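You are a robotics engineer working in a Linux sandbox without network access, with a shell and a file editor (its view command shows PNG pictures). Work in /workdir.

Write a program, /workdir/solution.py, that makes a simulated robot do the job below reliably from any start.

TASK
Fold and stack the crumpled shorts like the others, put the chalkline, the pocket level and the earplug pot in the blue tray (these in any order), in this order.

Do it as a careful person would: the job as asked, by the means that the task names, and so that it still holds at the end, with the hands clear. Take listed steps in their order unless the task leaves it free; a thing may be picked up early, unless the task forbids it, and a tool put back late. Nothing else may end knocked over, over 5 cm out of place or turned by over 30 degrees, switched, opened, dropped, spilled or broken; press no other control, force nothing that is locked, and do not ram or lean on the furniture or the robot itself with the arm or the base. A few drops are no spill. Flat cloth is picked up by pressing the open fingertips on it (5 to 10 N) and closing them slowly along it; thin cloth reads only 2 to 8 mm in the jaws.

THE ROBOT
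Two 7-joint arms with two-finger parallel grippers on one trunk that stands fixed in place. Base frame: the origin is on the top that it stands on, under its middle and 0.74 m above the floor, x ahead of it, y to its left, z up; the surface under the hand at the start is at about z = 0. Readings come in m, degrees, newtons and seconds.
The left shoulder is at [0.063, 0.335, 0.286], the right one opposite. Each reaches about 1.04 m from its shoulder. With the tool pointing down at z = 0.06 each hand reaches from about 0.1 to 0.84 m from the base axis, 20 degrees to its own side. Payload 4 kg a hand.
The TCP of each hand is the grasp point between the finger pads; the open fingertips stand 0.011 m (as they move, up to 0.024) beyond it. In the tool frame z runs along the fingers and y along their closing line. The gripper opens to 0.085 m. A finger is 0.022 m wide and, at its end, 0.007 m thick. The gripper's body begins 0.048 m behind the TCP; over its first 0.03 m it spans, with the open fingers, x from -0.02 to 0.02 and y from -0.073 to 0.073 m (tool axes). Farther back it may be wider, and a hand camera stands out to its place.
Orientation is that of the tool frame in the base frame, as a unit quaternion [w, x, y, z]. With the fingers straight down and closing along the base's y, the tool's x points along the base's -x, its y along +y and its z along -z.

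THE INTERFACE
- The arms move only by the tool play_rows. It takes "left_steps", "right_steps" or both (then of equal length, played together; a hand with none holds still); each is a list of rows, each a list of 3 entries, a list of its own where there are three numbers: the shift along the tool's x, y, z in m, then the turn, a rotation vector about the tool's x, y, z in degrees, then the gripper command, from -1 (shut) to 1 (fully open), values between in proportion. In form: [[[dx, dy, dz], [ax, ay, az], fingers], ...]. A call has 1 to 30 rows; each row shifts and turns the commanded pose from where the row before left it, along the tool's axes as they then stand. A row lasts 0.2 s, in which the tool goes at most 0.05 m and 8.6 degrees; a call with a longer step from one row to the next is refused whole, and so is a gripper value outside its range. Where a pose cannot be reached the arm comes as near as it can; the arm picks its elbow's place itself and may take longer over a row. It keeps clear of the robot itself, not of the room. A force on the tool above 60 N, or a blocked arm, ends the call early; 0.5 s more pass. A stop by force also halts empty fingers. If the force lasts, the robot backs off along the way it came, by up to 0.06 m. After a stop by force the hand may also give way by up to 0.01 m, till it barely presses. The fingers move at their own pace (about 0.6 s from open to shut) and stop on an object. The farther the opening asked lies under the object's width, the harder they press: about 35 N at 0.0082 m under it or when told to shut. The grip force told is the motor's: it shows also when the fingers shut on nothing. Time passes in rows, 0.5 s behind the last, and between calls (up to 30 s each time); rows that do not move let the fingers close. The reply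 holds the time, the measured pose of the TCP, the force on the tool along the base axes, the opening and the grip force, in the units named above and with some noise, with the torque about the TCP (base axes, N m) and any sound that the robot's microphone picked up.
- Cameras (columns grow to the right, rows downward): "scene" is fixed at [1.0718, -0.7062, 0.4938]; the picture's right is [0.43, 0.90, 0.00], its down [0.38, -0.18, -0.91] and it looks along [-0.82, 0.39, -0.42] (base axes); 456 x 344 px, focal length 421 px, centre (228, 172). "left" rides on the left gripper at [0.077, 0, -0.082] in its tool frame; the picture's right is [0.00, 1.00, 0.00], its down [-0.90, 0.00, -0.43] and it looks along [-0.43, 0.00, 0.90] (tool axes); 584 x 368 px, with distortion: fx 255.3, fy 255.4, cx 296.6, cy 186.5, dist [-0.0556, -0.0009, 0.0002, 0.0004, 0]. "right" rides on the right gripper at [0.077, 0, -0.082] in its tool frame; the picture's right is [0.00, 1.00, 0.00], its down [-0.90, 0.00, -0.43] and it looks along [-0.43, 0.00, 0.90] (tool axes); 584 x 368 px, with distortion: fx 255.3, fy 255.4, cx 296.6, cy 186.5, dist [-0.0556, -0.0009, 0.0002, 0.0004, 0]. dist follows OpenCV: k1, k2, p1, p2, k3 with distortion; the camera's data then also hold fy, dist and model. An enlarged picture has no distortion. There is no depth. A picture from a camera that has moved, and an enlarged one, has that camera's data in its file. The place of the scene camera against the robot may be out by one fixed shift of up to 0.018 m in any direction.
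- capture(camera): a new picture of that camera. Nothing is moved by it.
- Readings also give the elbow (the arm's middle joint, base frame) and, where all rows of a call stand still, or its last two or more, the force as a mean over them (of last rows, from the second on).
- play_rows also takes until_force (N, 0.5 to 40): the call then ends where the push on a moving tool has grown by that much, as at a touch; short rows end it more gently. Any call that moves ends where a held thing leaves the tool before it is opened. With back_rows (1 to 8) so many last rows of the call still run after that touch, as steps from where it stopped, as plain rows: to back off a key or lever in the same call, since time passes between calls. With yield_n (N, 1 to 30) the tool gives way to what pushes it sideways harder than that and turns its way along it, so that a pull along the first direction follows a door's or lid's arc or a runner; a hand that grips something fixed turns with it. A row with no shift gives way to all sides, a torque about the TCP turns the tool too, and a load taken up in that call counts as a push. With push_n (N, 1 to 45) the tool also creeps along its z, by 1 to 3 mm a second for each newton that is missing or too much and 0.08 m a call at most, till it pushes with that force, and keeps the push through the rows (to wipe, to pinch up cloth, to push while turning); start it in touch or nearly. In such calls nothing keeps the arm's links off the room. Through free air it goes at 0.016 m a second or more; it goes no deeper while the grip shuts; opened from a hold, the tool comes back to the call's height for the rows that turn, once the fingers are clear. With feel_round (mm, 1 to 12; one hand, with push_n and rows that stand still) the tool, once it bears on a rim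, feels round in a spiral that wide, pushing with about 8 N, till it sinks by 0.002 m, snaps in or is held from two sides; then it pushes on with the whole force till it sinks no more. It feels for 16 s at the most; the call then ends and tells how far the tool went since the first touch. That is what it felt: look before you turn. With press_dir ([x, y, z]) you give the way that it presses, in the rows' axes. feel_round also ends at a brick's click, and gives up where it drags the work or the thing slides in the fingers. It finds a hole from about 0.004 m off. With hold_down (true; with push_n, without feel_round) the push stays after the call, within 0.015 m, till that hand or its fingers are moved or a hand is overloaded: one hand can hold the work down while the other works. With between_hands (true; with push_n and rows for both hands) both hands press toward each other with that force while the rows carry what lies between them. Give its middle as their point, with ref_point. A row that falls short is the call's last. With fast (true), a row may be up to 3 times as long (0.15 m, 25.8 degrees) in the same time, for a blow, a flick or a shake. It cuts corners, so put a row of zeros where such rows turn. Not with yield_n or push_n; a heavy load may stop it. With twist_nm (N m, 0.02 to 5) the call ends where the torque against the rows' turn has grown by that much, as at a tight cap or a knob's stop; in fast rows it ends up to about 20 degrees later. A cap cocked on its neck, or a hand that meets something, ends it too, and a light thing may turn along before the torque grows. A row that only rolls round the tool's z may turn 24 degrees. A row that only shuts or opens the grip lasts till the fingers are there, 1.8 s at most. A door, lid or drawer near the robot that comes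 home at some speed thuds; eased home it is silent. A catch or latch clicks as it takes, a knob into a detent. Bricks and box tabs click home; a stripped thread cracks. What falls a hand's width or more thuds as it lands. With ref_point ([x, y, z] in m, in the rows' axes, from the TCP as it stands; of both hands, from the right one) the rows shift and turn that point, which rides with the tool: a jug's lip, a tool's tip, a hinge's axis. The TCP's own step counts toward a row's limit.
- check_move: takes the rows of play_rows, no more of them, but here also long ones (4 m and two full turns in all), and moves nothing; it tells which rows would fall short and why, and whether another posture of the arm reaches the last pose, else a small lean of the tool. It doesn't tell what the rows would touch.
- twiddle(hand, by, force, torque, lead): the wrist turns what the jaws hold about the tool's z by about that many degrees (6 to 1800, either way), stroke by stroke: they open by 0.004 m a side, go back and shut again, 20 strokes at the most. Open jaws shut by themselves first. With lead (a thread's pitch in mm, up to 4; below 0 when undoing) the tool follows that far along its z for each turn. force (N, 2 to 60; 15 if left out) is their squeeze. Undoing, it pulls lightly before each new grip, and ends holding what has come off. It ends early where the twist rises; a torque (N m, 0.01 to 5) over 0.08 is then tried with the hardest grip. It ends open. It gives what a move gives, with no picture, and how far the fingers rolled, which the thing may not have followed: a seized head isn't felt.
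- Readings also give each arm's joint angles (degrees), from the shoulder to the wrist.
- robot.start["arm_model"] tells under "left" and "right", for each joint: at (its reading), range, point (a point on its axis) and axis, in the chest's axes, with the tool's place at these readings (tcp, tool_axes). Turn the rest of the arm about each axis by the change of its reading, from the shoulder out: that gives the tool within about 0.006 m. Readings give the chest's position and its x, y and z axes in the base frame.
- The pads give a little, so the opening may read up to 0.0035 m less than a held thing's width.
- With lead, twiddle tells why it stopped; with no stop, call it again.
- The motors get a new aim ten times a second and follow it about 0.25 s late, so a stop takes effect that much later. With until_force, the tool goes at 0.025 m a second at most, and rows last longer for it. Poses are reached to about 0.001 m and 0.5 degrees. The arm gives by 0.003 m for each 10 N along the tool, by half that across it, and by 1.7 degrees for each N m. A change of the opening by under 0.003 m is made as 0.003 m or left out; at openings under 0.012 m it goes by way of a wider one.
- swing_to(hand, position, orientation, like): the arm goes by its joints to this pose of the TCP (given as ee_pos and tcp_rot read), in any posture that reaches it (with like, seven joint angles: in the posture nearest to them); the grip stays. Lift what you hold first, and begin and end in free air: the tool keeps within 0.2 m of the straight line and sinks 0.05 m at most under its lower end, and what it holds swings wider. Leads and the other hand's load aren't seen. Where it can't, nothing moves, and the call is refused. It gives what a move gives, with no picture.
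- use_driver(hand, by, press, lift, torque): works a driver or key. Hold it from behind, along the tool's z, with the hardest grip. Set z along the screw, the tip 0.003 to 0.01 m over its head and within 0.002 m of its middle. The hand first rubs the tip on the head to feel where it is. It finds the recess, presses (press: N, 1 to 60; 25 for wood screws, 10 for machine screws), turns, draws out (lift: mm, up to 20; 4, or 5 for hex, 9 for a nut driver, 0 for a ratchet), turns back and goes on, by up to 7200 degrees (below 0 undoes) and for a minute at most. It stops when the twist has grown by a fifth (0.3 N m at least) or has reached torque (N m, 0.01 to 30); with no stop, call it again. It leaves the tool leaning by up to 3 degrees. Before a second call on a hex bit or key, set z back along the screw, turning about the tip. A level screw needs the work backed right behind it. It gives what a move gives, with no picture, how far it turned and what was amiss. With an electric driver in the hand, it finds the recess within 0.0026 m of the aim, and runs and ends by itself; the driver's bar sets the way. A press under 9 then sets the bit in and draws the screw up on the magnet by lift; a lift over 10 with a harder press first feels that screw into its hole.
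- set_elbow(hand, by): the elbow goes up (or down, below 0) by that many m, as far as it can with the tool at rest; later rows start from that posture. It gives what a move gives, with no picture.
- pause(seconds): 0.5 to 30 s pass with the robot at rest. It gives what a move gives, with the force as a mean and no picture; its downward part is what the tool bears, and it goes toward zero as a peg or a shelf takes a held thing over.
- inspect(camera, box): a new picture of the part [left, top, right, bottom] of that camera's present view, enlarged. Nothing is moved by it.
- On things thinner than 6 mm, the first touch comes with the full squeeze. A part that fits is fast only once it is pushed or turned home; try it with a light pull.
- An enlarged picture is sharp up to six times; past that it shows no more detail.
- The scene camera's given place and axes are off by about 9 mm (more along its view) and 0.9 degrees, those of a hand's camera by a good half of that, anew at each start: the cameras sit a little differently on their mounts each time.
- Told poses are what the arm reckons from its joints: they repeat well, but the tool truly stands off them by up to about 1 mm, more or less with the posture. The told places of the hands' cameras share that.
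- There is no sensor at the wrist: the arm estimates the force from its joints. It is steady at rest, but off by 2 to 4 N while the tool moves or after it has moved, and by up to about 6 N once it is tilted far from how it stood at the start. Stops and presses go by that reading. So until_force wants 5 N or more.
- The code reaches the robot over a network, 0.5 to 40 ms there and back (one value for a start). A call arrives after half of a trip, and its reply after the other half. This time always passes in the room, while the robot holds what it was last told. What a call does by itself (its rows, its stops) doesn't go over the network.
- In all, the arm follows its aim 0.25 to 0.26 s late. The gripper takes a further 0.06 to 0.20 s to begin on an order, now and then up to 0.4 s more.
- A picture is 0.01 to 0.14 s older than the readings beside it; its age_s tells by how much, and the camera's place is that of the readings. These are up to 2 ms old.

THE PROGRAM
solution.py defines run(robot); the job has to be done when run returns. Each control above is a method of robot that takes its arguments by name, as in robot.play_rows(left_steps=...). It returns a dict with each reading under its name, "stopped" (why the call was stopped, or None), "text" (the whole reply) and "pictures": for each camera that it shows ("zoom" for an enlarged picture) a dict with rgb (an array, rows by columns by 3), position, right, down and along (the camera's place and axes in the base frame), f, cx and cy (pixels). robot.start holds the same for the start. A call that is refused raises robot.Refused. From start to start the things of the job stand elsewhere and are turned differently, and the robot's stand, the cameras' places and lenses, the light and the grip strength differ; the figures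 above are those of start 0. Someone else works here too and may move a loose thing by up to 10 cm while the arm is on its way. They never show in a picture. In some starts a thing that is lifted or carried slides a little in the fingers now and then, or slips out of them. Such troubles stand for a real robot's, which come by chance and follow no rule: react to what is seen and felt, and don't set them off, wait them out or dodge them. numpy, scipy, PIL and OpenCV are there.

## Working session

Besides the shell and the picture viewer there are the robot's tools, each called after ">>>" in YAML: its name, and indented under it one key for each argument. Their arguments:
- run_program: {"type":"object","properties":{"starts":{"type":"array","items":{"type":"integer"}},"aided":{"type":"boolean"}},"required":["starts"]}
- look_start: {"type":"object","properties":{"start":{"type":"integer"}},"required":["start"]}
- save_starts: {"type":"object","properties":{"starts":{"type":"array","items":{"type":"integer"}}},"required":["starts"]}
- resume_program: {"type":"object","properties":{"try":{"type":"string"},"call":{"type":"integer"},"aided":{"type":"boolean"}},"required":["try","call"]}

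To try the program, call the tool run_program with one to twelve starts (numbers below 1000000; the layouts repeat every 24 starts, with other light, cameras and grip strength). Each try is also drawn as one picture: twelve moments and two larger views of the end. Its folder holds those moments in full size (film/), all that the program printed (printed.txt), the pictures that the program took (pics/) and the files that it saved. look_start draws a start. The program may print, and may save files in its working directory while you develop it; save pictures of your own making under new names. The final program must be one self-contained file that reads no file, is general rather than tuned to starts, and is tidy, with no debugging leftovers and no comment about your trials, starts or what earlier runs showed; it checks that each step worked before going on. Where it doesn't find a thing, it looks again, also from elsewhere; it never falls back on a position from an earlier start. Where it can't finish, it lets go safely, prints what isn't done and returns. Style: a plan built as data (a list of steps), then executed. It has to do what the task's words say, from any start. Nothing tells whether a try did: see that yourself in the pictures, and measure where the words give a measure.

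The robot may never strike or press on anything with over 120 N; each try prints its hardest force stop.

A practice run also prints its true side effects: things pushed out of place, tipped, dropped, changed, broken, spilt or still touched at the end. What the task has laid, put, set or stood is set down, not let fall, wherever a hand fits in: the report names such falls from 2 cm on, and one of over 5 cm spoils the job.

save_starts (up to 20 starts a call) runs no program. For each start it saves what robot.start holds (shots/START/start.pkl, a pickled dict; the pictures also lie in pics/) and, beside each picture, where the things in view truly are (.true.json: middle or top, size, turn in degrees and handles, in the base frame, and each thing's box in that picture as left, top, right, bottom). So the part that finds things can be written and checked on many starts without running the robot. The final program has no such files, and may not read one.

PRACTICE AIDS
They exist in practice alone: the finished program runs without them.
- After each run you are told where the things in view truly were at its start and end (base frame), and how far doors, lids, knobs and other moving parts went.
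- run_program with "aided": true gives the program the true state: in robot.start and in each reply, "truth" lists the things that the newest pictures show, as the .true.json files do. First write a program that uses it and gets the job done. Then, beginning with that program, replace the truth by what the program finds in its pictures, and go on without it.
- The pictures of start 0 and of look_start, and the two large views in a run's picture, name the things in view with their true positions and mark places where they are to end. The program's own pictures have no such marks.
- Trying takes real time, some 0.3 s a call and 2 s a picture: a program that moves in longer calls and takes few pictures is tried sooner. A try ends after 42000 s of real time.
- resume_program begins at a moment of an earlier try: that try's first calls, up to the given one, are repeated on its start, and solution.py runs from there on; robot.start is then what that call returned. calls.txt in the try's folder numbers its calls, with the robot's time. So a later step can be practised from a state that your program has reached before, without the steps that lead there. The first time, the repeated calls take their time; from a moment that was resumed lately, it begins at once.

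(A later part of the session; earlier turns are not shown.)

View /workdir/v/a.png

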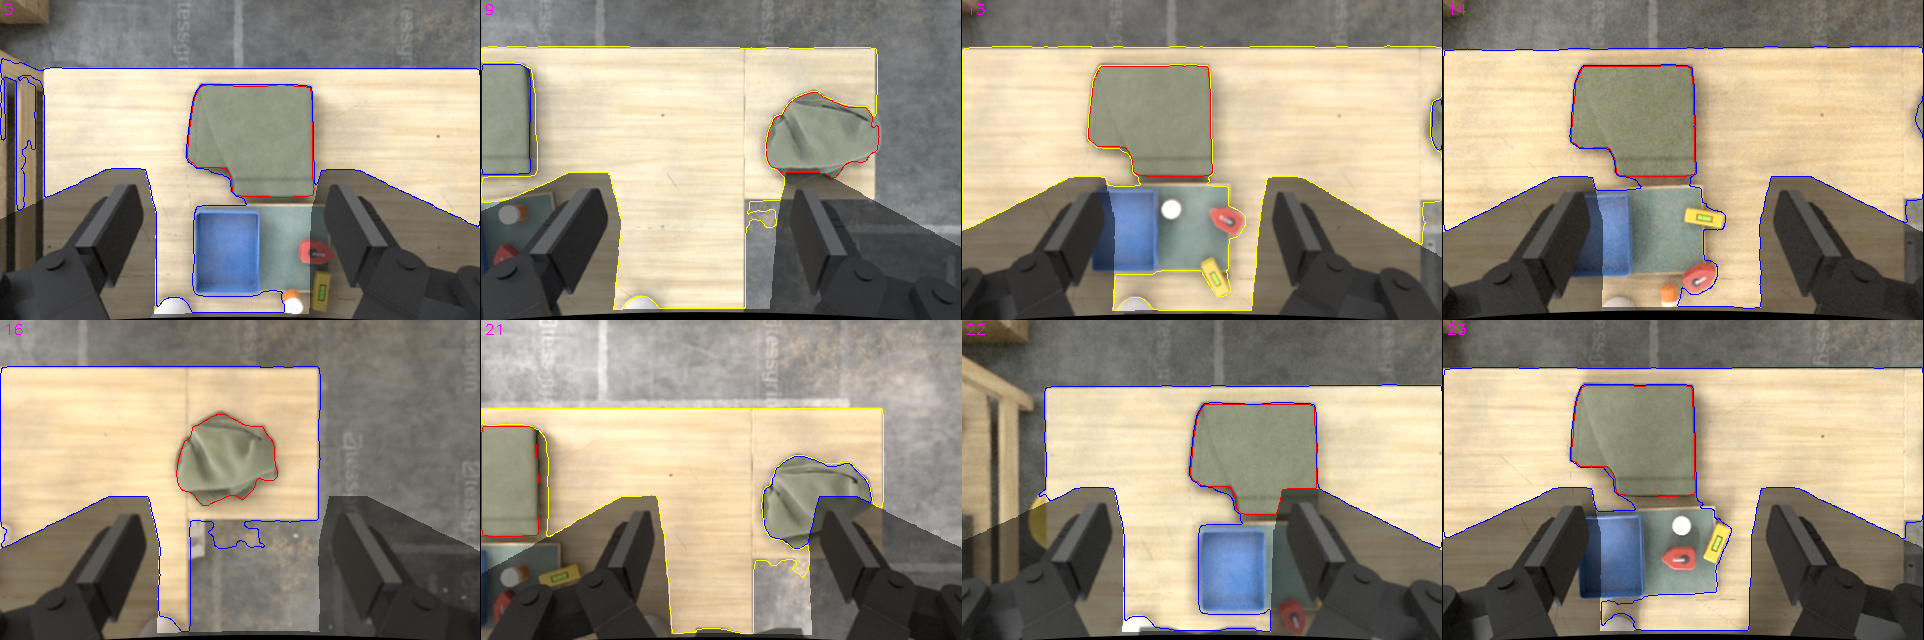

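```bash
cd /workdir; ls; ls src dev runs | head -150
```

```text
dev
mk.py
mont.py
mont2.py
pics
runs
shots
solution.py
src
start0
t.py
v
dev:
e1.py
e2.py
e3.py
e4.py
e5.py
e6.py
ld.py
lib0.py
lib1.py
lib2.py
mock.py
mounts009.pkl
raw.py
show.py
vz.py

runs:
002_start1
004_start1
005_start3
005_start6
006_start0
006_start1
006_start10
006_start11
006_start2
006_start3
006_start4
006_start5
006_start6
006_start7
006_start8
006_start9
007_start1
007_start10
007_start13
007_start14
007_start15
007_start16
007_start2
007_start3
007_start5
007_start6
007_start7
007_start8
008_start1
008_start10
008_start12
008_start14
008_start15
008_start17
008_start2
008_start3
008_start4
008_start5
008_start6
008_start7
009_start0
009_start11
009_start13
009_start14
009_start16
009_start19
009_start21
009_start22
009_start23
009_start9

src:
a_geometry.py
b_camera.py
c_map.py
```

```bash
cd /workdir; cat src/*.py
```

```text
import cv2
import numpy as np
from scipy import ndimage as ndi
from scipy.optimize import least_squares
from scipy.spatial.transform import Rotation as Rot, Slerp


def unit(v):
    v = np.asarray(v, float)
    return v / (np.linalg.norm(v) + 1e-12)


def dist(a, b):
    return float(np.linalg.norm(np.asarray(a, float) - b))


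def azimuth(v):
    return float(np.degrees(np.arctan2(v[1], v[0])))


def heading(angle):
    return np.array([np.cos(np.radians(angle)), np.sin(np.radians(angle))])


def wrap(angle, span=360):
    return (angle + span / 2) % span - span / 2


def at(xy, z):
    return np.array([xy[0], xy[1], z], float)
# ---------------------------------------------------------------- pictures

class Picture:
    """A picture with its camera's place; mount is the correction of that place."""

    def __init__(self, data, mount=np.zeros(6)):
        self.rgb = np.ascontiguousarray(data['rgb'])
        self.K = np.array([[data['f'], 0, data['cx']], [0, data.get('fy', data['f']), data['cy']], [0, 0, 1.0]])
        self.lens = np.array(data.get('dist', np.zeros(5)), float)
        self.told = (np.array(data['position'], float),
                     np.array([data['right'], data['down'], data['along']], float).T)
        self.eye, self.axes = self.placed(mount)
        self.logs = np.log(cv2.GaussianBlur(self.rgb.astype('f4'), (0, 0), 0.9) + 2)
        self.wood = self.table_colour()

    def placed(self, mount):
        eye, axes = self.told
        return eye + axes @ mount[3:], axes @ Rot.from_rotvec(mount[:3]).as_matrix()

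    def pixels(self, points):
        """Columns and rows of base-frame points; far outside the picture for those behind the camera."""
        p = (np.asarray(points, float) - self.eye) @ self.axes
        u, v = (p[..., i] / np.maximum(p[..., 2], 1e-3) for i in (0, 1))
        r2 = u * u + v * v
        k1, k2, p1, p2 = self.lens[:4]
        s = 1 + k1 * r2 + k2 * r2 * r2
        col = (u * s + 2 * p1 * u * v + p2 * (r2 + 2 * u * u)) * self.K[0, 0] + self.K[0, 2]
        row = (v * s + 2 * p2 * u * v + p1 * (r2 + 2 * v * v)) * self.K[1, 1] + self.K[1, 2]
        return np.where(r2 > 3, -999, col), np.where(r2 > 3, -999, row)

    def table_colour(self):
        """The colour of the wood, to which other colours are referred."""
        red, green, blue = np.moveaxis(self.logs, -1, 0)
        warm = (red - blue > 0.2) & (red - green < 0.5) & (green - blue < 0.8) & (self.rgb.max(-1) < 250)
        warm &= green >= np.percentile(green[warm], 50) if warm.any() else False
        return np.median(self.logs[warm], 0) if warm.any() else self.logs.mean((0, 1))

    def unhidden(self):
        """1 where the hand's own open fingers don't hide the view."""
        mask = np.ones(self.rgb.shape[:2], 'u1')
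        eye, axes = self.told
        for side in (1, -1):
            p = ((FINGER * [side, 1, 1]) @ axes.T + eye - self.eye) @ self.axes
            hull = cv2.convexHull((p / p[:, 2:] @ self.K.T)[:, :2].astype('i4'))
            cv2.fillConvexPoly(mask, hull, 0)
        return cv2.erode(mask, np.ones((9, 9), 'u1'), borderValue=0)

    def rays(self, pixels):
        """Unit rays through pixels, in the camera's own axes."""
        uv = cv2.undistortPoints(np.asarray(pixels, float).reshape(-1, 1, 2), self.K, self.lens)[:, 0]
        rays = np.c_[uv, np.ones(len(uv))]
        return rays / np.linalg.norm(rays, axis=1, keepdims=True)


def fit_mount(pictures):
    """How a hand camera sits off its told place (turn, shift), from features seen in several of its pictures."""
    sift = cv2.SIFT_create(1500, contrastThreshold=0.02)
    features = []
    for picture in pictures:
        grey = cv2.cvtColor(picture.rgb, cv2.COLOR_RGB2GRAY)
        keys, marks = sift.detectAndCompute(cv2.createCLAHE(2.0, (4, 4)).apply(grey), None)
        features.append((np.array([k.pt for k in keys]), marks))
    pairs = []
    for i, (where_i, marks_i) in enumerate(features):
        for j, (where_j, marks_j) in enumerate(features[:i]):
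            found = [(a.queryIdx, a.trainIdx) for a, b in cv2.BFMatcher().knnMatch(marks_i, marks_j, k=2)
                     if a.distance < 0.78 * b.distance and dist(where_i[a.queryIdx], where_j[a.trainIdx]) > 4]
            if len(found) > 4 and dist(pictures[i].eye, pictures[j].eye) > 0.08:
                a, b = np.array(found).T
                pairs.append((i, j, pictures[i].rays(where_i[a]), pictures[j].rays(where_j[b])))

    def misses(mount):
        places = [picture.placed(mount) for picture in pictures]
        out = []
        for i, j, rays_i, rays_j in pairs:
            base = unit(places[j][0] - places[i][0])
            a, b = rays_i @ places[i][1].T, rays_j @ places[j][1].T
            across_a, across_b = np.cross(base, a), np.cross(base, b)
            spread = np.sqrt((across_a ** 2).sum(1) + (across_b ** 2).sum(1) + 1e-4)
            out.append((across_a * b).sum(1) / spread * pictures[i].K[0, 0])
        return np.concatenate(out)

    mount = np.zeros(6)
    usual = np.array([0.008] * 3 + [0.005] * 3)
    for scale in np.geomspace(4, 0.4, 25) if pairs else []:
        now = misses(mount)
        slopes = np.stack([(misses(mount + 0.01 * step) - now) / 0.01 for step in np.diag(usual)], 1)
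        weights = 1 / (scale * (1 + (now / scale) ** 2)) ** 2
        weighted = slopes.T * weights
        mount -= usual * np.linalg.solve(weighted @ slopes + np.eye(6), weighted @ now + mount / usual)
    return mount


# The open left finger in the told axes of its camera; the right one mirrors it.
FINGER = np.array([[y * side, -0.9026 * (x - 0.077) - 0.4305 * (z + 0.082), -0.4305 * (x - 0.077) + 0.9026 * (z + 0.082)]
                   for side in (1,) for x, y, z in
                   [(x * s, y, z) for s in (1, -1) for x, y, z in
                    [(0.013, 0.040, 0.013), (0.013, 0.052, 0.013), (0.015, 0.064, -0.02), (0.021, 0.076, -0.04),
                     (0.021, 0.030, -0.045), (0.021, 0.076, -0.065), (0.021, 0.02, -0.065)]]])


class Map:
    """A picture laid on the level plane at height z; rows run along x and columns along y."""

    def __init__(self, picture, z, low, high, step=0.002):
        self.low, self.step, self.z, self.eye = np.asarray(low, float), step, z, picture.eye
        x, y = np.meshgrid(*(np.arange(a, b, step) for a, b in zip(low, high)), indexing='ij')
        self.xy = np.stack([x, y], -1)
        col, row = (a.astype('f4') for a in picture.pixels(np.stack([x, y, np.full_like(x, z)], -1)))
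        self.seen = cv2.remap(picture.unhidden(), col, row, cv2.INTER_NEAREST) > 0
        logs = np.log(cv2.remap(picture.rgb, col, row, cv2.INTER_LINEAR) + 2.0)
        self.light = logs.mean(-1)
        logs = cv2.remap(picture.logs - picture.wood, col, row, cv2.INTER_LINEAR)
        self.red, self.blue, self.bright = logs[..., 0] - logs[..., 1], logs[..., 2] - logs[..., 1], logs[..., 1]

    def sample(self, layer, points):
        cells = (np.asarray(points, float) - self.low) / self.step
        return ndi.map_coordinates(layer.astype('f4'), np.moveaxis(cells, -1, 0), order=1)

    def inside(self, polygon, margin=0.0):
        cells = np.round((np.asarray(polygon) - self.low) / self.step)[:, ::-1].astype('i4')
        mask = cv2.fillPoly(np.zeros(self.seen.shape, 'u1'), [cells], 1)
        return cv2.distanceTransform(1 - mask, cv2.DIST_L2, 5) * self.step <= margin

    def wood(self):
        return self.seen & (np.abs(self.red) < 0.085) & (np.abs(self.blue) < 0.16) & (self.bright > -0.9)

    def cloth(self):
        return self.seen & (self.red < -0.085) & (self.red + self.blue < -0.01) & (self.blue < 0.17)

    def patches(self, mask, least_area):
        """The connected patches of a mask, filled, the largest first."""
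        labels, _ = ndi.label(ndi.binary_opening(mask, iterations=2))
        areas = np.bincount(labels.ravel())[1:] * self.step ** 2
        return [ndi.binary_fill_holes(labels == 1 + i) for i in np.argsort(-areas) if areas[i] >= least_area]

    def outline(self, patch):
        """Points 2 mm apart round a patch, counterclockwise."""
        cells = max(cv2.findContours(patch.astype('u1'), cv2.RETR_EXTERNAL, cv2.CHAIN_APPROX_NONE)[0], key=len)
        points = ndi.gaussian_filter1d(self.low + cells[:, 0, ::-1] * self.step, 1.0, axis=0, mode='wrap')
        if cv2.contourArea(points.astype('f4'), True) < 0:
            points = points[::-1]
        loop = np.vstack([points, points[:1]])
        run = np.r_[0, np.cumsum(np.linalg.norm(np.diff(loop, axis=0), axis=1))]
        return np.stack([np.interp(np.arange(0, run[-1], 0.002), run, c) for c in loop.T], 1)
```

```bash
cd /workdir; cat dev/lib2.py; cat dev/e5.py
```

```text
import numpy as np, cv2, pickle, time, os, re
from scipy.spatial.transform import Rotation as Rot
from scipy import ndimage as ndi
np.set_printoptions(precision=3, suppress=True, linewidth=200)
HANDS = ('left', 'right')
SHOULDER = {'left': np.array([0.063, 0.335, 0.286]), 'right': np.array([0.063, -0.335, 0.286])}
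CAMERA = np.array([0.077, 0.0, -0.082])
def log(*a):
    with open('log.txt', 'a') as f: print(*a, file=f)
def unit(v): v = np.asarray(v, float); return v / (np.linalg.norm(v) + 1e-12)
def azimuth(v): return float(np.degrees(np.arctan2(v[1], v[0])))
def heading(a): return np.array([np.cos(np.radians(a)), np.sin(np.radians(a))])
def wrap(a, span=360): return (a + span / 2) % span - span / 2
def at(xy, z): return np.array([xy[0], xy[1], z], float)
def frame(yaw, lean=(0, 0)):
    tilt = Rot.from_rotvec([lean[1], -lean[0], 0], degrees=True)
    return (tilt * Rot.from_euler('z', yaw, degrees=True)).as_matrix() @ np.diag([1.0, -1.0, -1.0])
def qmat(q): return Rot.from_quat([q[1], q[2], q[3], q[0]]).as_matrix()
def mquat(R):
    q = Rot.from_matrix(R).as_quat(); return [float(q[3]), float(q[0]), float(q[1]), float(q[2])]
def reaches(hand, p, z):
    v = p - 0.31 * z - SHOULDER[hand]; d = np.linalg.norm(v)
    if not 0.285 < d < 0.712: return False
    u = v / d; up = unit(np.array([0, 0, 1.0]) - u[2] * u)
    a = (0.421 ** 2 - 0.314 ** 2 + d * d) / (2 * d)
    fore = unit(v - a * u - np.sqrt(0.421 ** 2 - a * a) * up)
    return fore @ z > np.cos(np.radians(104))
def least_lean(hand, tip_at, way=None, want=(0, 0)):
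    way = unit((tip_at - SHOULDER[hand])[:2]) if way is None else way
    for t in sorted(np.arange(-50, 100, 1.0), key=abs):
        l = np.asarray(want, float) + way * t; z = frame(0, l)[:, 2]
        if reaches(hand, tip_at - 0.024 * z, z): return l
    return None
def pose(hand, p, yaw, want=(0, 0)):
    """pose with the shut fingertips at p"""
    p = np.asarray(p, float); l = least_lean(hand, p, None, want)
    if l is None: log('unreachable', hand, p); l = unit((p - SHOULDER[hand])[:2]) * 75
    R = frame(yaw, l); return (p - 0.024 * R[:, 2], R)
def yaw_for(hand, xy, close, prefer=None):
    """camera side for a closing direction"""
    out = azimuth(np.asarray(xy[:2]) - SHOULDER[hand][:2])
    c = [out + wrap(close + s - out) for s in (90, -90)]
    c = [y for y in c if abs(y - out) < 150]
    return min(c, key=lambda y: abs(y - (out if prefer is None else prefer)))
def opening_cmd(w): return float(np.clip(w / 0.0425 - 1, -1, 1))
def tip(w): return float(np.interp(w, [0, 0.013, 0.025, 0.04, 0.06, 0.085], [0.024, 0.0246, 0.024, 0.0228, 0.019, 0.011]))
class Bot:
    def __init__(s, robot):
        s.r = robot; s.last = robot.start; s.k = 0
        s.grip = {h: (-1.0 if s.last[h+'_width'] < 0.012 else opening_cmd(s.last[h+'_width'])) for h in HANDS}
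        s.truth = robot.start.get('truth')
    def pos(s, h): return np.array(s.last[h+'_ee_pos'], float)
    def rot(s, h): return qmat(s.last[h+'_tcp_rot'])
    def tip(s, h): return s.pos(h) + 0.024 * s.rot(h)[:, 2]
    def width(s, h): return s.last[h+'_width']
    def take(s, r):
        if 'left_ee_pos' in r: s.last = r
        if r.get('truth'): s.truth = r['truth']
        if r.get('stopped'): log('STOP', r['stopped'][:60])
        for k in r:
            if 'out of reach' in k: log(k[:10], r[k], s.last['left_joint angles'], s.last['right_joint angles'])
        return r
    def move(s, left=None, right=None, speed=0.24, turn=41, grip=None, settle=0, **kw):
        ways = {h: w for h, w in zip(HANDS, (left, right)) if w is not None}
        ways = {h: ([w] if isinstance(w, tuple) else w) for h, w in ways.items()}
        if grip: s.grip.update(grip)
        pts = {h: [(s.pos(h), s.rot(h))] for h in ways}
        for h in ways:
            for p, R in ways[h]:
                pts[h].append((pts[h][-1][0] if p is None else np.array(p, float), pts[h][-1][1] if R is None else R))
        cost = [0.0]
        for i in range(len(next(iter(ways.values())))):
            cost.append(cost[-1] + max(1e-3, *[max(np.linalg.norm(q[i+1][0]-q[i][0])/(speed*0.2), np.degrees(Rot.from_matrix(q[i][1].T@q[i+1][1]).magnitude())/(turn*0.2)) for q in pts.values()]))
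        n = int(np.ceil(cost[-1])); rows = {}
        from scipy.spatial.transform import Slerp
        ts = np.linspace(0, cost[-1], n+1)
        for h, q in pts.items():
            P = np.stack([np.interp(ts, cost, [x[0][j] for x in q]) for j in range(3)], 1)
            Rs = Slerp(cost, Rot.from_matrix([x[1] for x in q]))(np.clip(ts, 0, cost[-1]))
            rows[h] = [[Rs[k].inv().apply(P[k+1]-P[k]).tolist(), (Rs[k].inv()*Rs[k+1]).as_rotvec(degrees=True).tolist(), s.grip[h]] for k in range(n)]
            rows[h] += [[[0,0,0],[0,0,0],s.grip[h]]]*settle
        for a in range(0, n+settle, 30):
            r = s.take(s.r.play_rows(**{h+'_steps': rows[h][a:a+30] for h in ways}, **kw))
            if r['stopped']: break
        for h in ways:
            e = np.linalg.norm(s.pos(h)-pts[h][-1][0])
            if e > 0.006 and not r['stopped']: log('short', h, round(e,3), s.pos(h), pts[h][-1][0])
        return r
    def fingers(s, hands, grips, **kw):
        r = s.take(s.r.play_rows(**{h+'_steps': [[[1e-4*(-1)**i,0,0],[0,0,0],float(g)] for i,g in enumerate(grips)] for h in hands}, **kw))
        for h in hands: s.grip[h] = float(grips[-1])
        return r
    def home(s, h, p, R):
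        out = azimuth(p - SHOULDER[h])
        like = [-out if h == 'left' else out, 20, 0, 80, 0, 60, 0]
        r = s.take(s.r.swing_to(hand=h, position=[float(x) for x in p], orientation=mquat(R), like=like))
        log('home', h, r[h+'_joint angles'], r['time'])
    def view(s, h, cam, yaw=0, lean=(25.5, 0)):
        R = frame(yaw, lean); return (np.asarray(cam, float) - R @ CAMERA, R)
    def pic(s, cam, name=None, box=None):
        r = s.take(s.r.capture(camera=cam) if box is None else s.r.inspect(camera=cam, box=[int(x) for x in box]))
        p = r['pictures'][cam if box is None else 'zoom']
        if name: pickle.dump((p, r.get('truth')), open(name+'.pkl','wb'))
        return p
    def pinch_pose(s, h, xy, close, opening, z0=0.0, prefer=None):
        yaw = yaw_for(h, xy, close, prefer); side = heading(yaw)
        if side @ (np.asarray(xy[:2]) - SHOULDER[h][:2]) < 0: side = -side
        l = least_lean(h, at(xy, 0.005), side)
        if l is None: log('pinch unreachable', h, xy); l = side*45
        t = np.radians(np.linalg.norm(l)); R = frame(yaw, l)
        low = tip(opening)*np.cos(t) + 0.011*np.sin(t)
        return at(np.asarray(xy[:2]) - R[:2,2]*tip(opening), z0+low), R, yaw
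    def pinch(s, spots, opening=0.045, z0=0.0, push=7, n=5, clear=0.007):
        """spots: {hand: (xy, closing azimuth, preferred yaw)}"""
        g = opening_cmd(opening); P = {h: s.pinch_pose(h, v[0], v[1], opening, z0, v[2]) for h, v in spots.items()}
        s.move(**{h: [(p+[0,0,0.12]-R[:,2]*[.05,.05,0], R), (p+[0,0,0.03], R)] for h,(p,R,_) in P.items()}, grip={h:g for h in spots})
        s.move(**{h: (p+[0,0,clear], R) for h,(p,R,_) in P.items()}, speed=0.1)
        t0 = s.last['time']
        kw = {}
        pat = [[g,g]+list(np.linspace(g,-1,n+1))[1:]+[-1,-1], [g,g]+list(np.linspace(g,opening_cmd(0.02),4))[1:]+[-1,-1,-1], [g,g,-1,-1,-1,-1]][s.pattern]
        r = s.fingers(list(spots), pat, push_n=push)
        for h in spots: log('shut', h, 't %.1f dt %.1f'%(t0, r['time']-t0), 'dz %.4f'%(s.pos(h)[2]-P[h][0][2]), 'lean %.0f'%np.degrees(np.arccos(min(1,-P[h][1][2,2]))), r[h+'_ft_force'], r[h+'_width'], r[h+'_grip_force'])
        return {h: P[h][2] for h in P}
    def release(s, hands, w=0.035):
        s.fingers(hands, [opening_cmd(w)]*3)
        s.move(**{h: (s.pos(h)+[0,0,0.05]-0.05*s.rot(h)[:,2], None) for h in hands})
    def stretch(s, most, back=0.006):
        l, r = s.pos('left'), s.pos('right'); d = s.tip('left')-s.tip('right'); e = unit(d)*(most-np.linalg.norm(d))/2
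        q = s.move(left=(l+e, None), right=(r-e, None), speed=0.025, until_force=6)
        span = np.linalg.norm(s.tip('left')-s.tip('right')); log('span %.3f'%span, bool(q['stopped'])); s.held('taut')
        return span - back
    def held(s, tag=''):
        log('held', tag, s.last['time'], [(s.width(h), s.last[h+'_grip_force'], s.last[h+'_ft_force']) for h in HANDS])
    def shorts(s):
        for x in s.truth or []:
            if 'own_corners' in x: return x
    def show(s, tag):
        x = s.shorts(); log(tag, s.last['time'], x and [x[k] for k in ('own_corners','neck','top_z','lies_open')])
def project(p, P):
    P = np.asarray(P, float) - p['position']
    a = np.maximum(P @ p['along'], 1e-3); u = P @ p['right'] / a; v = P @ p['down'] / a
    r2 = u*u + v*v; k = p.get('dist', np.zeros(5)); s = 1 + k[0]*r2 + k[1]*r2*r2
    U = (u*s + 2*k[2]*u*v + k[3]*(r2+2*u*u))*p['f'] + p['cx']; V = (v*s + k[2]*(r2+2*v*v) + 2*k[3]*u*v)*p.get('fy', p['f']) + p['cy']
    return np.where(r2 > 3, -99, U), np.where(r2 > 3, -99, V)
def cloth_outline(p, ymax, z=0.004, res=0.002):
    xs = np.arange(0.1, 0.8, res); ys = np.arange(-1.1, ymax, res)
    X, Y = np.meshgrid(xs, ys, indexing='ij'); U, V = project(p, np.stack([X, Y, np.full_like(X, z)], -1))
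    im = cv2.remap(p['rgb'], U.astype('f4'), V.astype('f4'), cv2.INTER_LINEAR)
    L = np.log(cv2.GaussianBlur(im.astype('f4'), (0,0), 1.0)+1); a = L[...,0]-L[...,1]; b = L[...,2]-L[...,1]; g = L[...,1]
    ok = g > 1; wood = ok & (g > np.percentile(g[ok], 60)) & (a - b > 0.2)
    a -= np.median(a[wood]); b -= np.median(b[wood])
    m = ndi.binary_opening(ok & (a < -0.085) & (b < 0.16) & (a+b < -0.02), iterations=2)
    lab, n = ndi.label(m); m = ndi.binary_fill_holes(lab == 1+np.argmax(np.bincount(lab.ravel())[1:]))
    c = max(cv2.findContours(m.astype('u1'), cv2.RETR_EXTERNAL, cv2.CHAIN_APPROX_NONE)[0], key=len)[:,0]
    return np.stack([xs[c[:,1]], ys[c[:,0]]], 1)
START = int(re.findall(r'start(\d+)', os.getcwd())[-1]) if 'start' in os.getcwd() else 0
def pile_of(truth): return np.array(max([x['centre'] for x in truth if x['name'].startswith('folded')], key=lambda c:c[2]))
def line(h, pts, yaws, wants=None, n=4):
    pts = np.array(pts, float); out = []; wants = np.zeros((len(pts), 2)) if wants is None else np.array(wants, float)
    for i in range(len(pts)-1):
        for f in np.linspace(0, 1, n+1)[1:]:
            mix = lambda a: a[i]+(a[i+1]-a[i])*f
            out.append(pose(h, mix(pts), mix(yaws), mix(wants)))
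    return out
def survey(b, P, name, y=None):
    b.move(left=[pose('left',[0.35,P[1]+0.05,0.33],-45)], right=[b.view('right',[0.36,P[1]-0.5 if y is None else y,0.66],0,(24,0))], grip={'left':1,'right':1})
    p=b.pic('right',name); b.show(name); return p
def corner(C, q, r=0.035):
    """sharpest outline point near q and the direction into the cloth"""
    n=len(C); k=14; A=np.roll(C,k,0)-C; B=np.roll(C,-k,0)-C
    cr=A[:,0]*B[:,1]-A[:,1]*B[:,0]; sg=np.sign(np.median(cr[np.abs(cr)>np.percentile(np.abs(cr),50)]))
    d=np.linalg.norm(C-q,axis=1); s=np.linalg.norm(A+B,axis=1)*np.where(cr*sg>0,1,-1)-0.3*d
    if d.min()>r: return np.array(q), unit(C.mean(0)-q)
    i=np.argmax(np.where(d<r,s,-9)); return C[i], unit(unit(A[i])+unit(B[i]))
def run(robot):
    b = Bot(robot); P = pile_of(b.truth); v=VAR[START]; b.pattern=v[2]; py=P[1]; edge=P[0]+0.185
    x = b.shorts(); c = np.array(x['own_corners'][3]); m=np.array(x['centre'])
    a = wrap(azimuth(c-m)+178.1)
    b.home('left',*pose('left',[0.35,py+0.05,0.33],-45))
    b.home('right',*b.view('right',[0.42,m[1]+0.05,0.45],0,(15,0)))
    b.pic('right','heap')
    y=b.pinch({'right':(c[:2]+heading(a)*0.006+heading(a+90)*-0.002,a,-90)},opening=0.04)['right']; p0=b.tip('right'); y2=v[0]; xl=edge-0.24
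    b.move(right=line('right',[p0,p0+[-0.02,0.02,0.15],[xl,py-0.8,0.66],[xl,py-0.62,0.31],[xl,py-0.3,0.05],[xl,py-0.24,0.012]],[y,y,y2,y2,y2,y2])); b.held()
    b.release(['right'])
    p=survey(b,P,'s1',py-0.55); C=cloth_outline(p,py-0.18); k=np.array(b.shorts()['own_corners'])[:,:2]
    (t1,d1),(t2,d2)=corner(C,k[3]),corner(C,k[2],0.025); log('grips',t1,azimuth(d1),t2,azimuth(d2))
    band=azimuth(k[3]-k[2]); side=np.sign(wrap(azimuth(C.mean(0)-(k[2]+k[3])/2)-band))
    c1,c2=band+180-side*48,band+side*48
    b.move(left=pose('left',at(t1+[0,0.1],0.22),-45),right=pose('right',at(t2,0.22),-90))
    ys=b.pinch({'left':(t1+heading(c1)*0.012,c1,-40),'right':(t2+heading(c2)*0.012,c2,-100)},opening=0.04)
    yc=py-0.475; xe=edge-0.47; Y=lambda h,d: yc+(d/2 if h=='left' else -d/2)
    b.move(**{h:line(h,[b.tip(h),b.tip(h)+[0,0,0.1],[edge-0.1,Y(h,0.3),0.52]],[ys[h],ys[h],-90]) for h in HANDS})
    d=b.stretch(0.38); d=min(d,0.355); b.pic('scene'); b.show('hang2')
    kind=v[1]; t=np.radians(12 if kind in 'TE' else 0)
    if kind in 'PT': path=[(edge-0.03,0.5),(edge-0.03,0.42),(xe+0.05,0.05),(xe,0.012)]
    if kind in 'ED': path=[(edge+0.05,0.48),(edge+0.06,0.12),(edge-0.05,0.07),(xe,0.012)]
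    W={}
    for h in HANDS:
        pts=[b.tip(h)]
        for i,(xx,z) in enumerate(path):
            up=0 if h=='left' else d*np.sin(t); f=[0,0,1,1][i]
            pts.append([xx-up*f,Y('left',d)-(0 if h=='left' else d*np.cos(t)),z+up*(1-f)])
        W[h]=line(h,pts,[-90,-90,-90]+([-110,-135] if h=='left' else [-70,-45]))
    b.move(**W,speed=0.2); b.held('down'); b.pic('scene'); b.show('laid')
    b.release(['left'])
    if v[3]:
        b.release(['right']); p=survey(b,P,'s2'); C=cloth_outline(p,py-0.17); k=np.array(b.shorts()['own_corners'])[:,:2]
        t2,d2=corner(C,k[2]); ax=azimuth(k[3]-k[2])
        b.move(right=pose('right',at(t2,0.25),0)); y=b.pinch({'right':(t2+heading(ax-60)*0.016,ax,0)},opening=0.04)['right']; y2=y
        A=corner(C,k[3])[0]+heading(ax-120)*0.016
    else:
        A=b.tip('left')[:2]+[0,0]; b.move(left=pose('left',[0.35,py+0.05,0.33],-45)); y,y2=-45,45; A=np.array([xe,Y('left',d)])
    p0=b.tip('right'); mid=(p0[:2]+A)/2
    b.move(right=line('right',[p0,at(p0[:2]*.7+A*.3,0.1),at(p0[:2]*.3+A*.7,0.11),at(A,0.016)],[y,y*.7+y2*.3,y*.3+y2*.7,y2]),speed=0.2); b.held('BA')
    b.release(['right'])
    p=survey(b,P,'s3'); C=cloth_outline(p,py-0.17); k=np.array(b.shorts()['own_corners'])[:,:2]
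    (H,dh),(G,dg)=corner(C,k[1],0.05),corner(C,k[0],0.05); log('HG',H,azimuth(dh),G,azimuth(dg))
    b.move(right=pose('right',at(H,0.25),30)); y=b.pinch({'right':(H+dh*0.012,azimuth(dh),30)},opening=0.04)['right']
    y2=y+wrap(azimuth(dg)+180-azimuth(dh)); p0=b.tip('right'); G=G+dg*0.012
    b.move(right=line('right',[p0,at(p0[:2]*.75+G*.25,0.12),at(p0[:2]*.3+G*.7,0.13),at(G,0.018)],[y,y*.7+y2*.3,y*.3+y2*.7,y2]),speed=0.2); b.held('HG')
    b.release(['right'])
    p=survey(b,P,'s4'); C=cloth_outline(p,py-0.17); k=np.array(b.shorts()['own_corners'])[:,:2]
    A=corner(C,(k[2]+k[3])/2)[0]; G=corner(C,(k[0]+k[1])/2,0.05)[0]; e=unit(G-A); n=np.array([e[1],-e[0]]); ax=azimuth(e)
    b.move(left=pose('left',at(A+[0,0.08],0.2),0),right=pose('right',at(G,0.22),0))
    ys=b.pinch({'left':(A+e*0.018+n*0.014,ax+90,0),'right':(G-e*0.018+n*0.016,ax+90,0)},opening=0.045)
    A=np.array([xe,py-0.29]); e=heading(12); n=np.array([e[1],-e[0]]); L=0.40
    b.move(left=line('left',[b.tip('left'),at(A+n*0.1,0.17),at(A+n*0.17,0.27)],[ys['left'],12,12],[(0,0),n*30,n*45]),
           right=line('right',[b.tip('right'),at(A+e*L+n*0.1,0.2),at(A+e*L+n*0.2,0.32)],[ys['right'],12,12]))
    L=min(b.stretch(0.48),0.455); b.pic('scene'); b.show('hang3')
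    b.move(left=line('left',[b.tip('left'),at(A+n*0.21,0.17),at(A+n*0.03,0.03),at(A,0.014)],[12]*4,[n*45,n*45,n*30,n*30]),
           right=line('right',[b.tip('right'),at(A+e*L+n*0.28,0.24),at(A+e*L+n*0.04,0.035),at(A+e*L,0.014)],[12]*4,[n*0,n*0,n*20,n*30]),speed=0.18); b.held('laid3')
    b.release(HANDS)
    p=survey(b,P,'s5'); C=cloth_outline(p,py-0.17); x=b.shorts(); k=np.array(x['own_corners'])[:,:2]; N=np.array(x['neck'][:2])
    vv=unit((k[2]+k[3])/2-N); u=np.array([vv[1],-vv[0]]); U=(C-N)@u; V=(C-N)@vv
    u0=np.percentile(U[(V>0.04)&(V<0.14)&(U<0.1)],50); near=np.abs(U-u0-0.255)<0.01; v0,v1=V[near].min(),V[near].max(); log('cross',u0,v0,v1)
    S=N+u*(u0+0.262)+vv*(v1-0.02); K=N+u*(u0+0.262)+vv*(v0+0.02); ax=azimuth(u)
    b.move(left=pose('left',at(S+[0,0.05],0.2),-90),right=pose('right',at(K,0.22),-90))
    ys=b.pinch({'left':(S,ax,-90),'right':(K,ax,-90)},opening=v[4])
    y0=py-0.16+0.02; x1=P[0]+0.138; z=0.031; w=np.linalg.norm(S-K); W={}
    for h,yy in (('left',y0+w),('right',y0)):
        p0=b.tip(h); W[h]=line(h,[p0,p0+[0,0,0.3],[x1-0.28,yy,0.34],[x1-0.275,yy,z+0.245],[x1-0.23,yy,z+0.175],[x1-0.05,yy,z+0.03],[x1-0.015,yy,z+0.016]],[ys[h],ys[h]]+[-90]*5)
    b.move(**{h:W[h][:8] for h in HANDS},speed=0.2,settle=3); b.held('over'); b.pic('scene')
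    b.move(**{h:W[h][8:] for h in HANDS},speed=0.15); b.held('piled'); b.pic('scene')
    b.release(HANDS)
    b.move(left=b.view('left',[P[0]-0.1,py,0.5],0,(20,0)),right=pose('right',[0.45,py-0.5,0.3],0),grip={'left':1}); b.pic('left','s6'); b.show('s6'); log(b.shorts())
VAR={1:(90,'P',0,0,.045),2:(90,'T',1,0,.045),4:(90,'E',2,0,.045),7:(90,'D',0,1,.035),
     3:(60,'T',1,1,.035),5:(60,'E',2,1,.045),6:(75,'D',0,0,.035),10:(75,'P',1,1,.045),
     12:(105,'E',2,1,.035),14:(105,'T',0,0,.045),15:(120,'D',1,1,.045),17:(120,'P',2,0,.035)}
```

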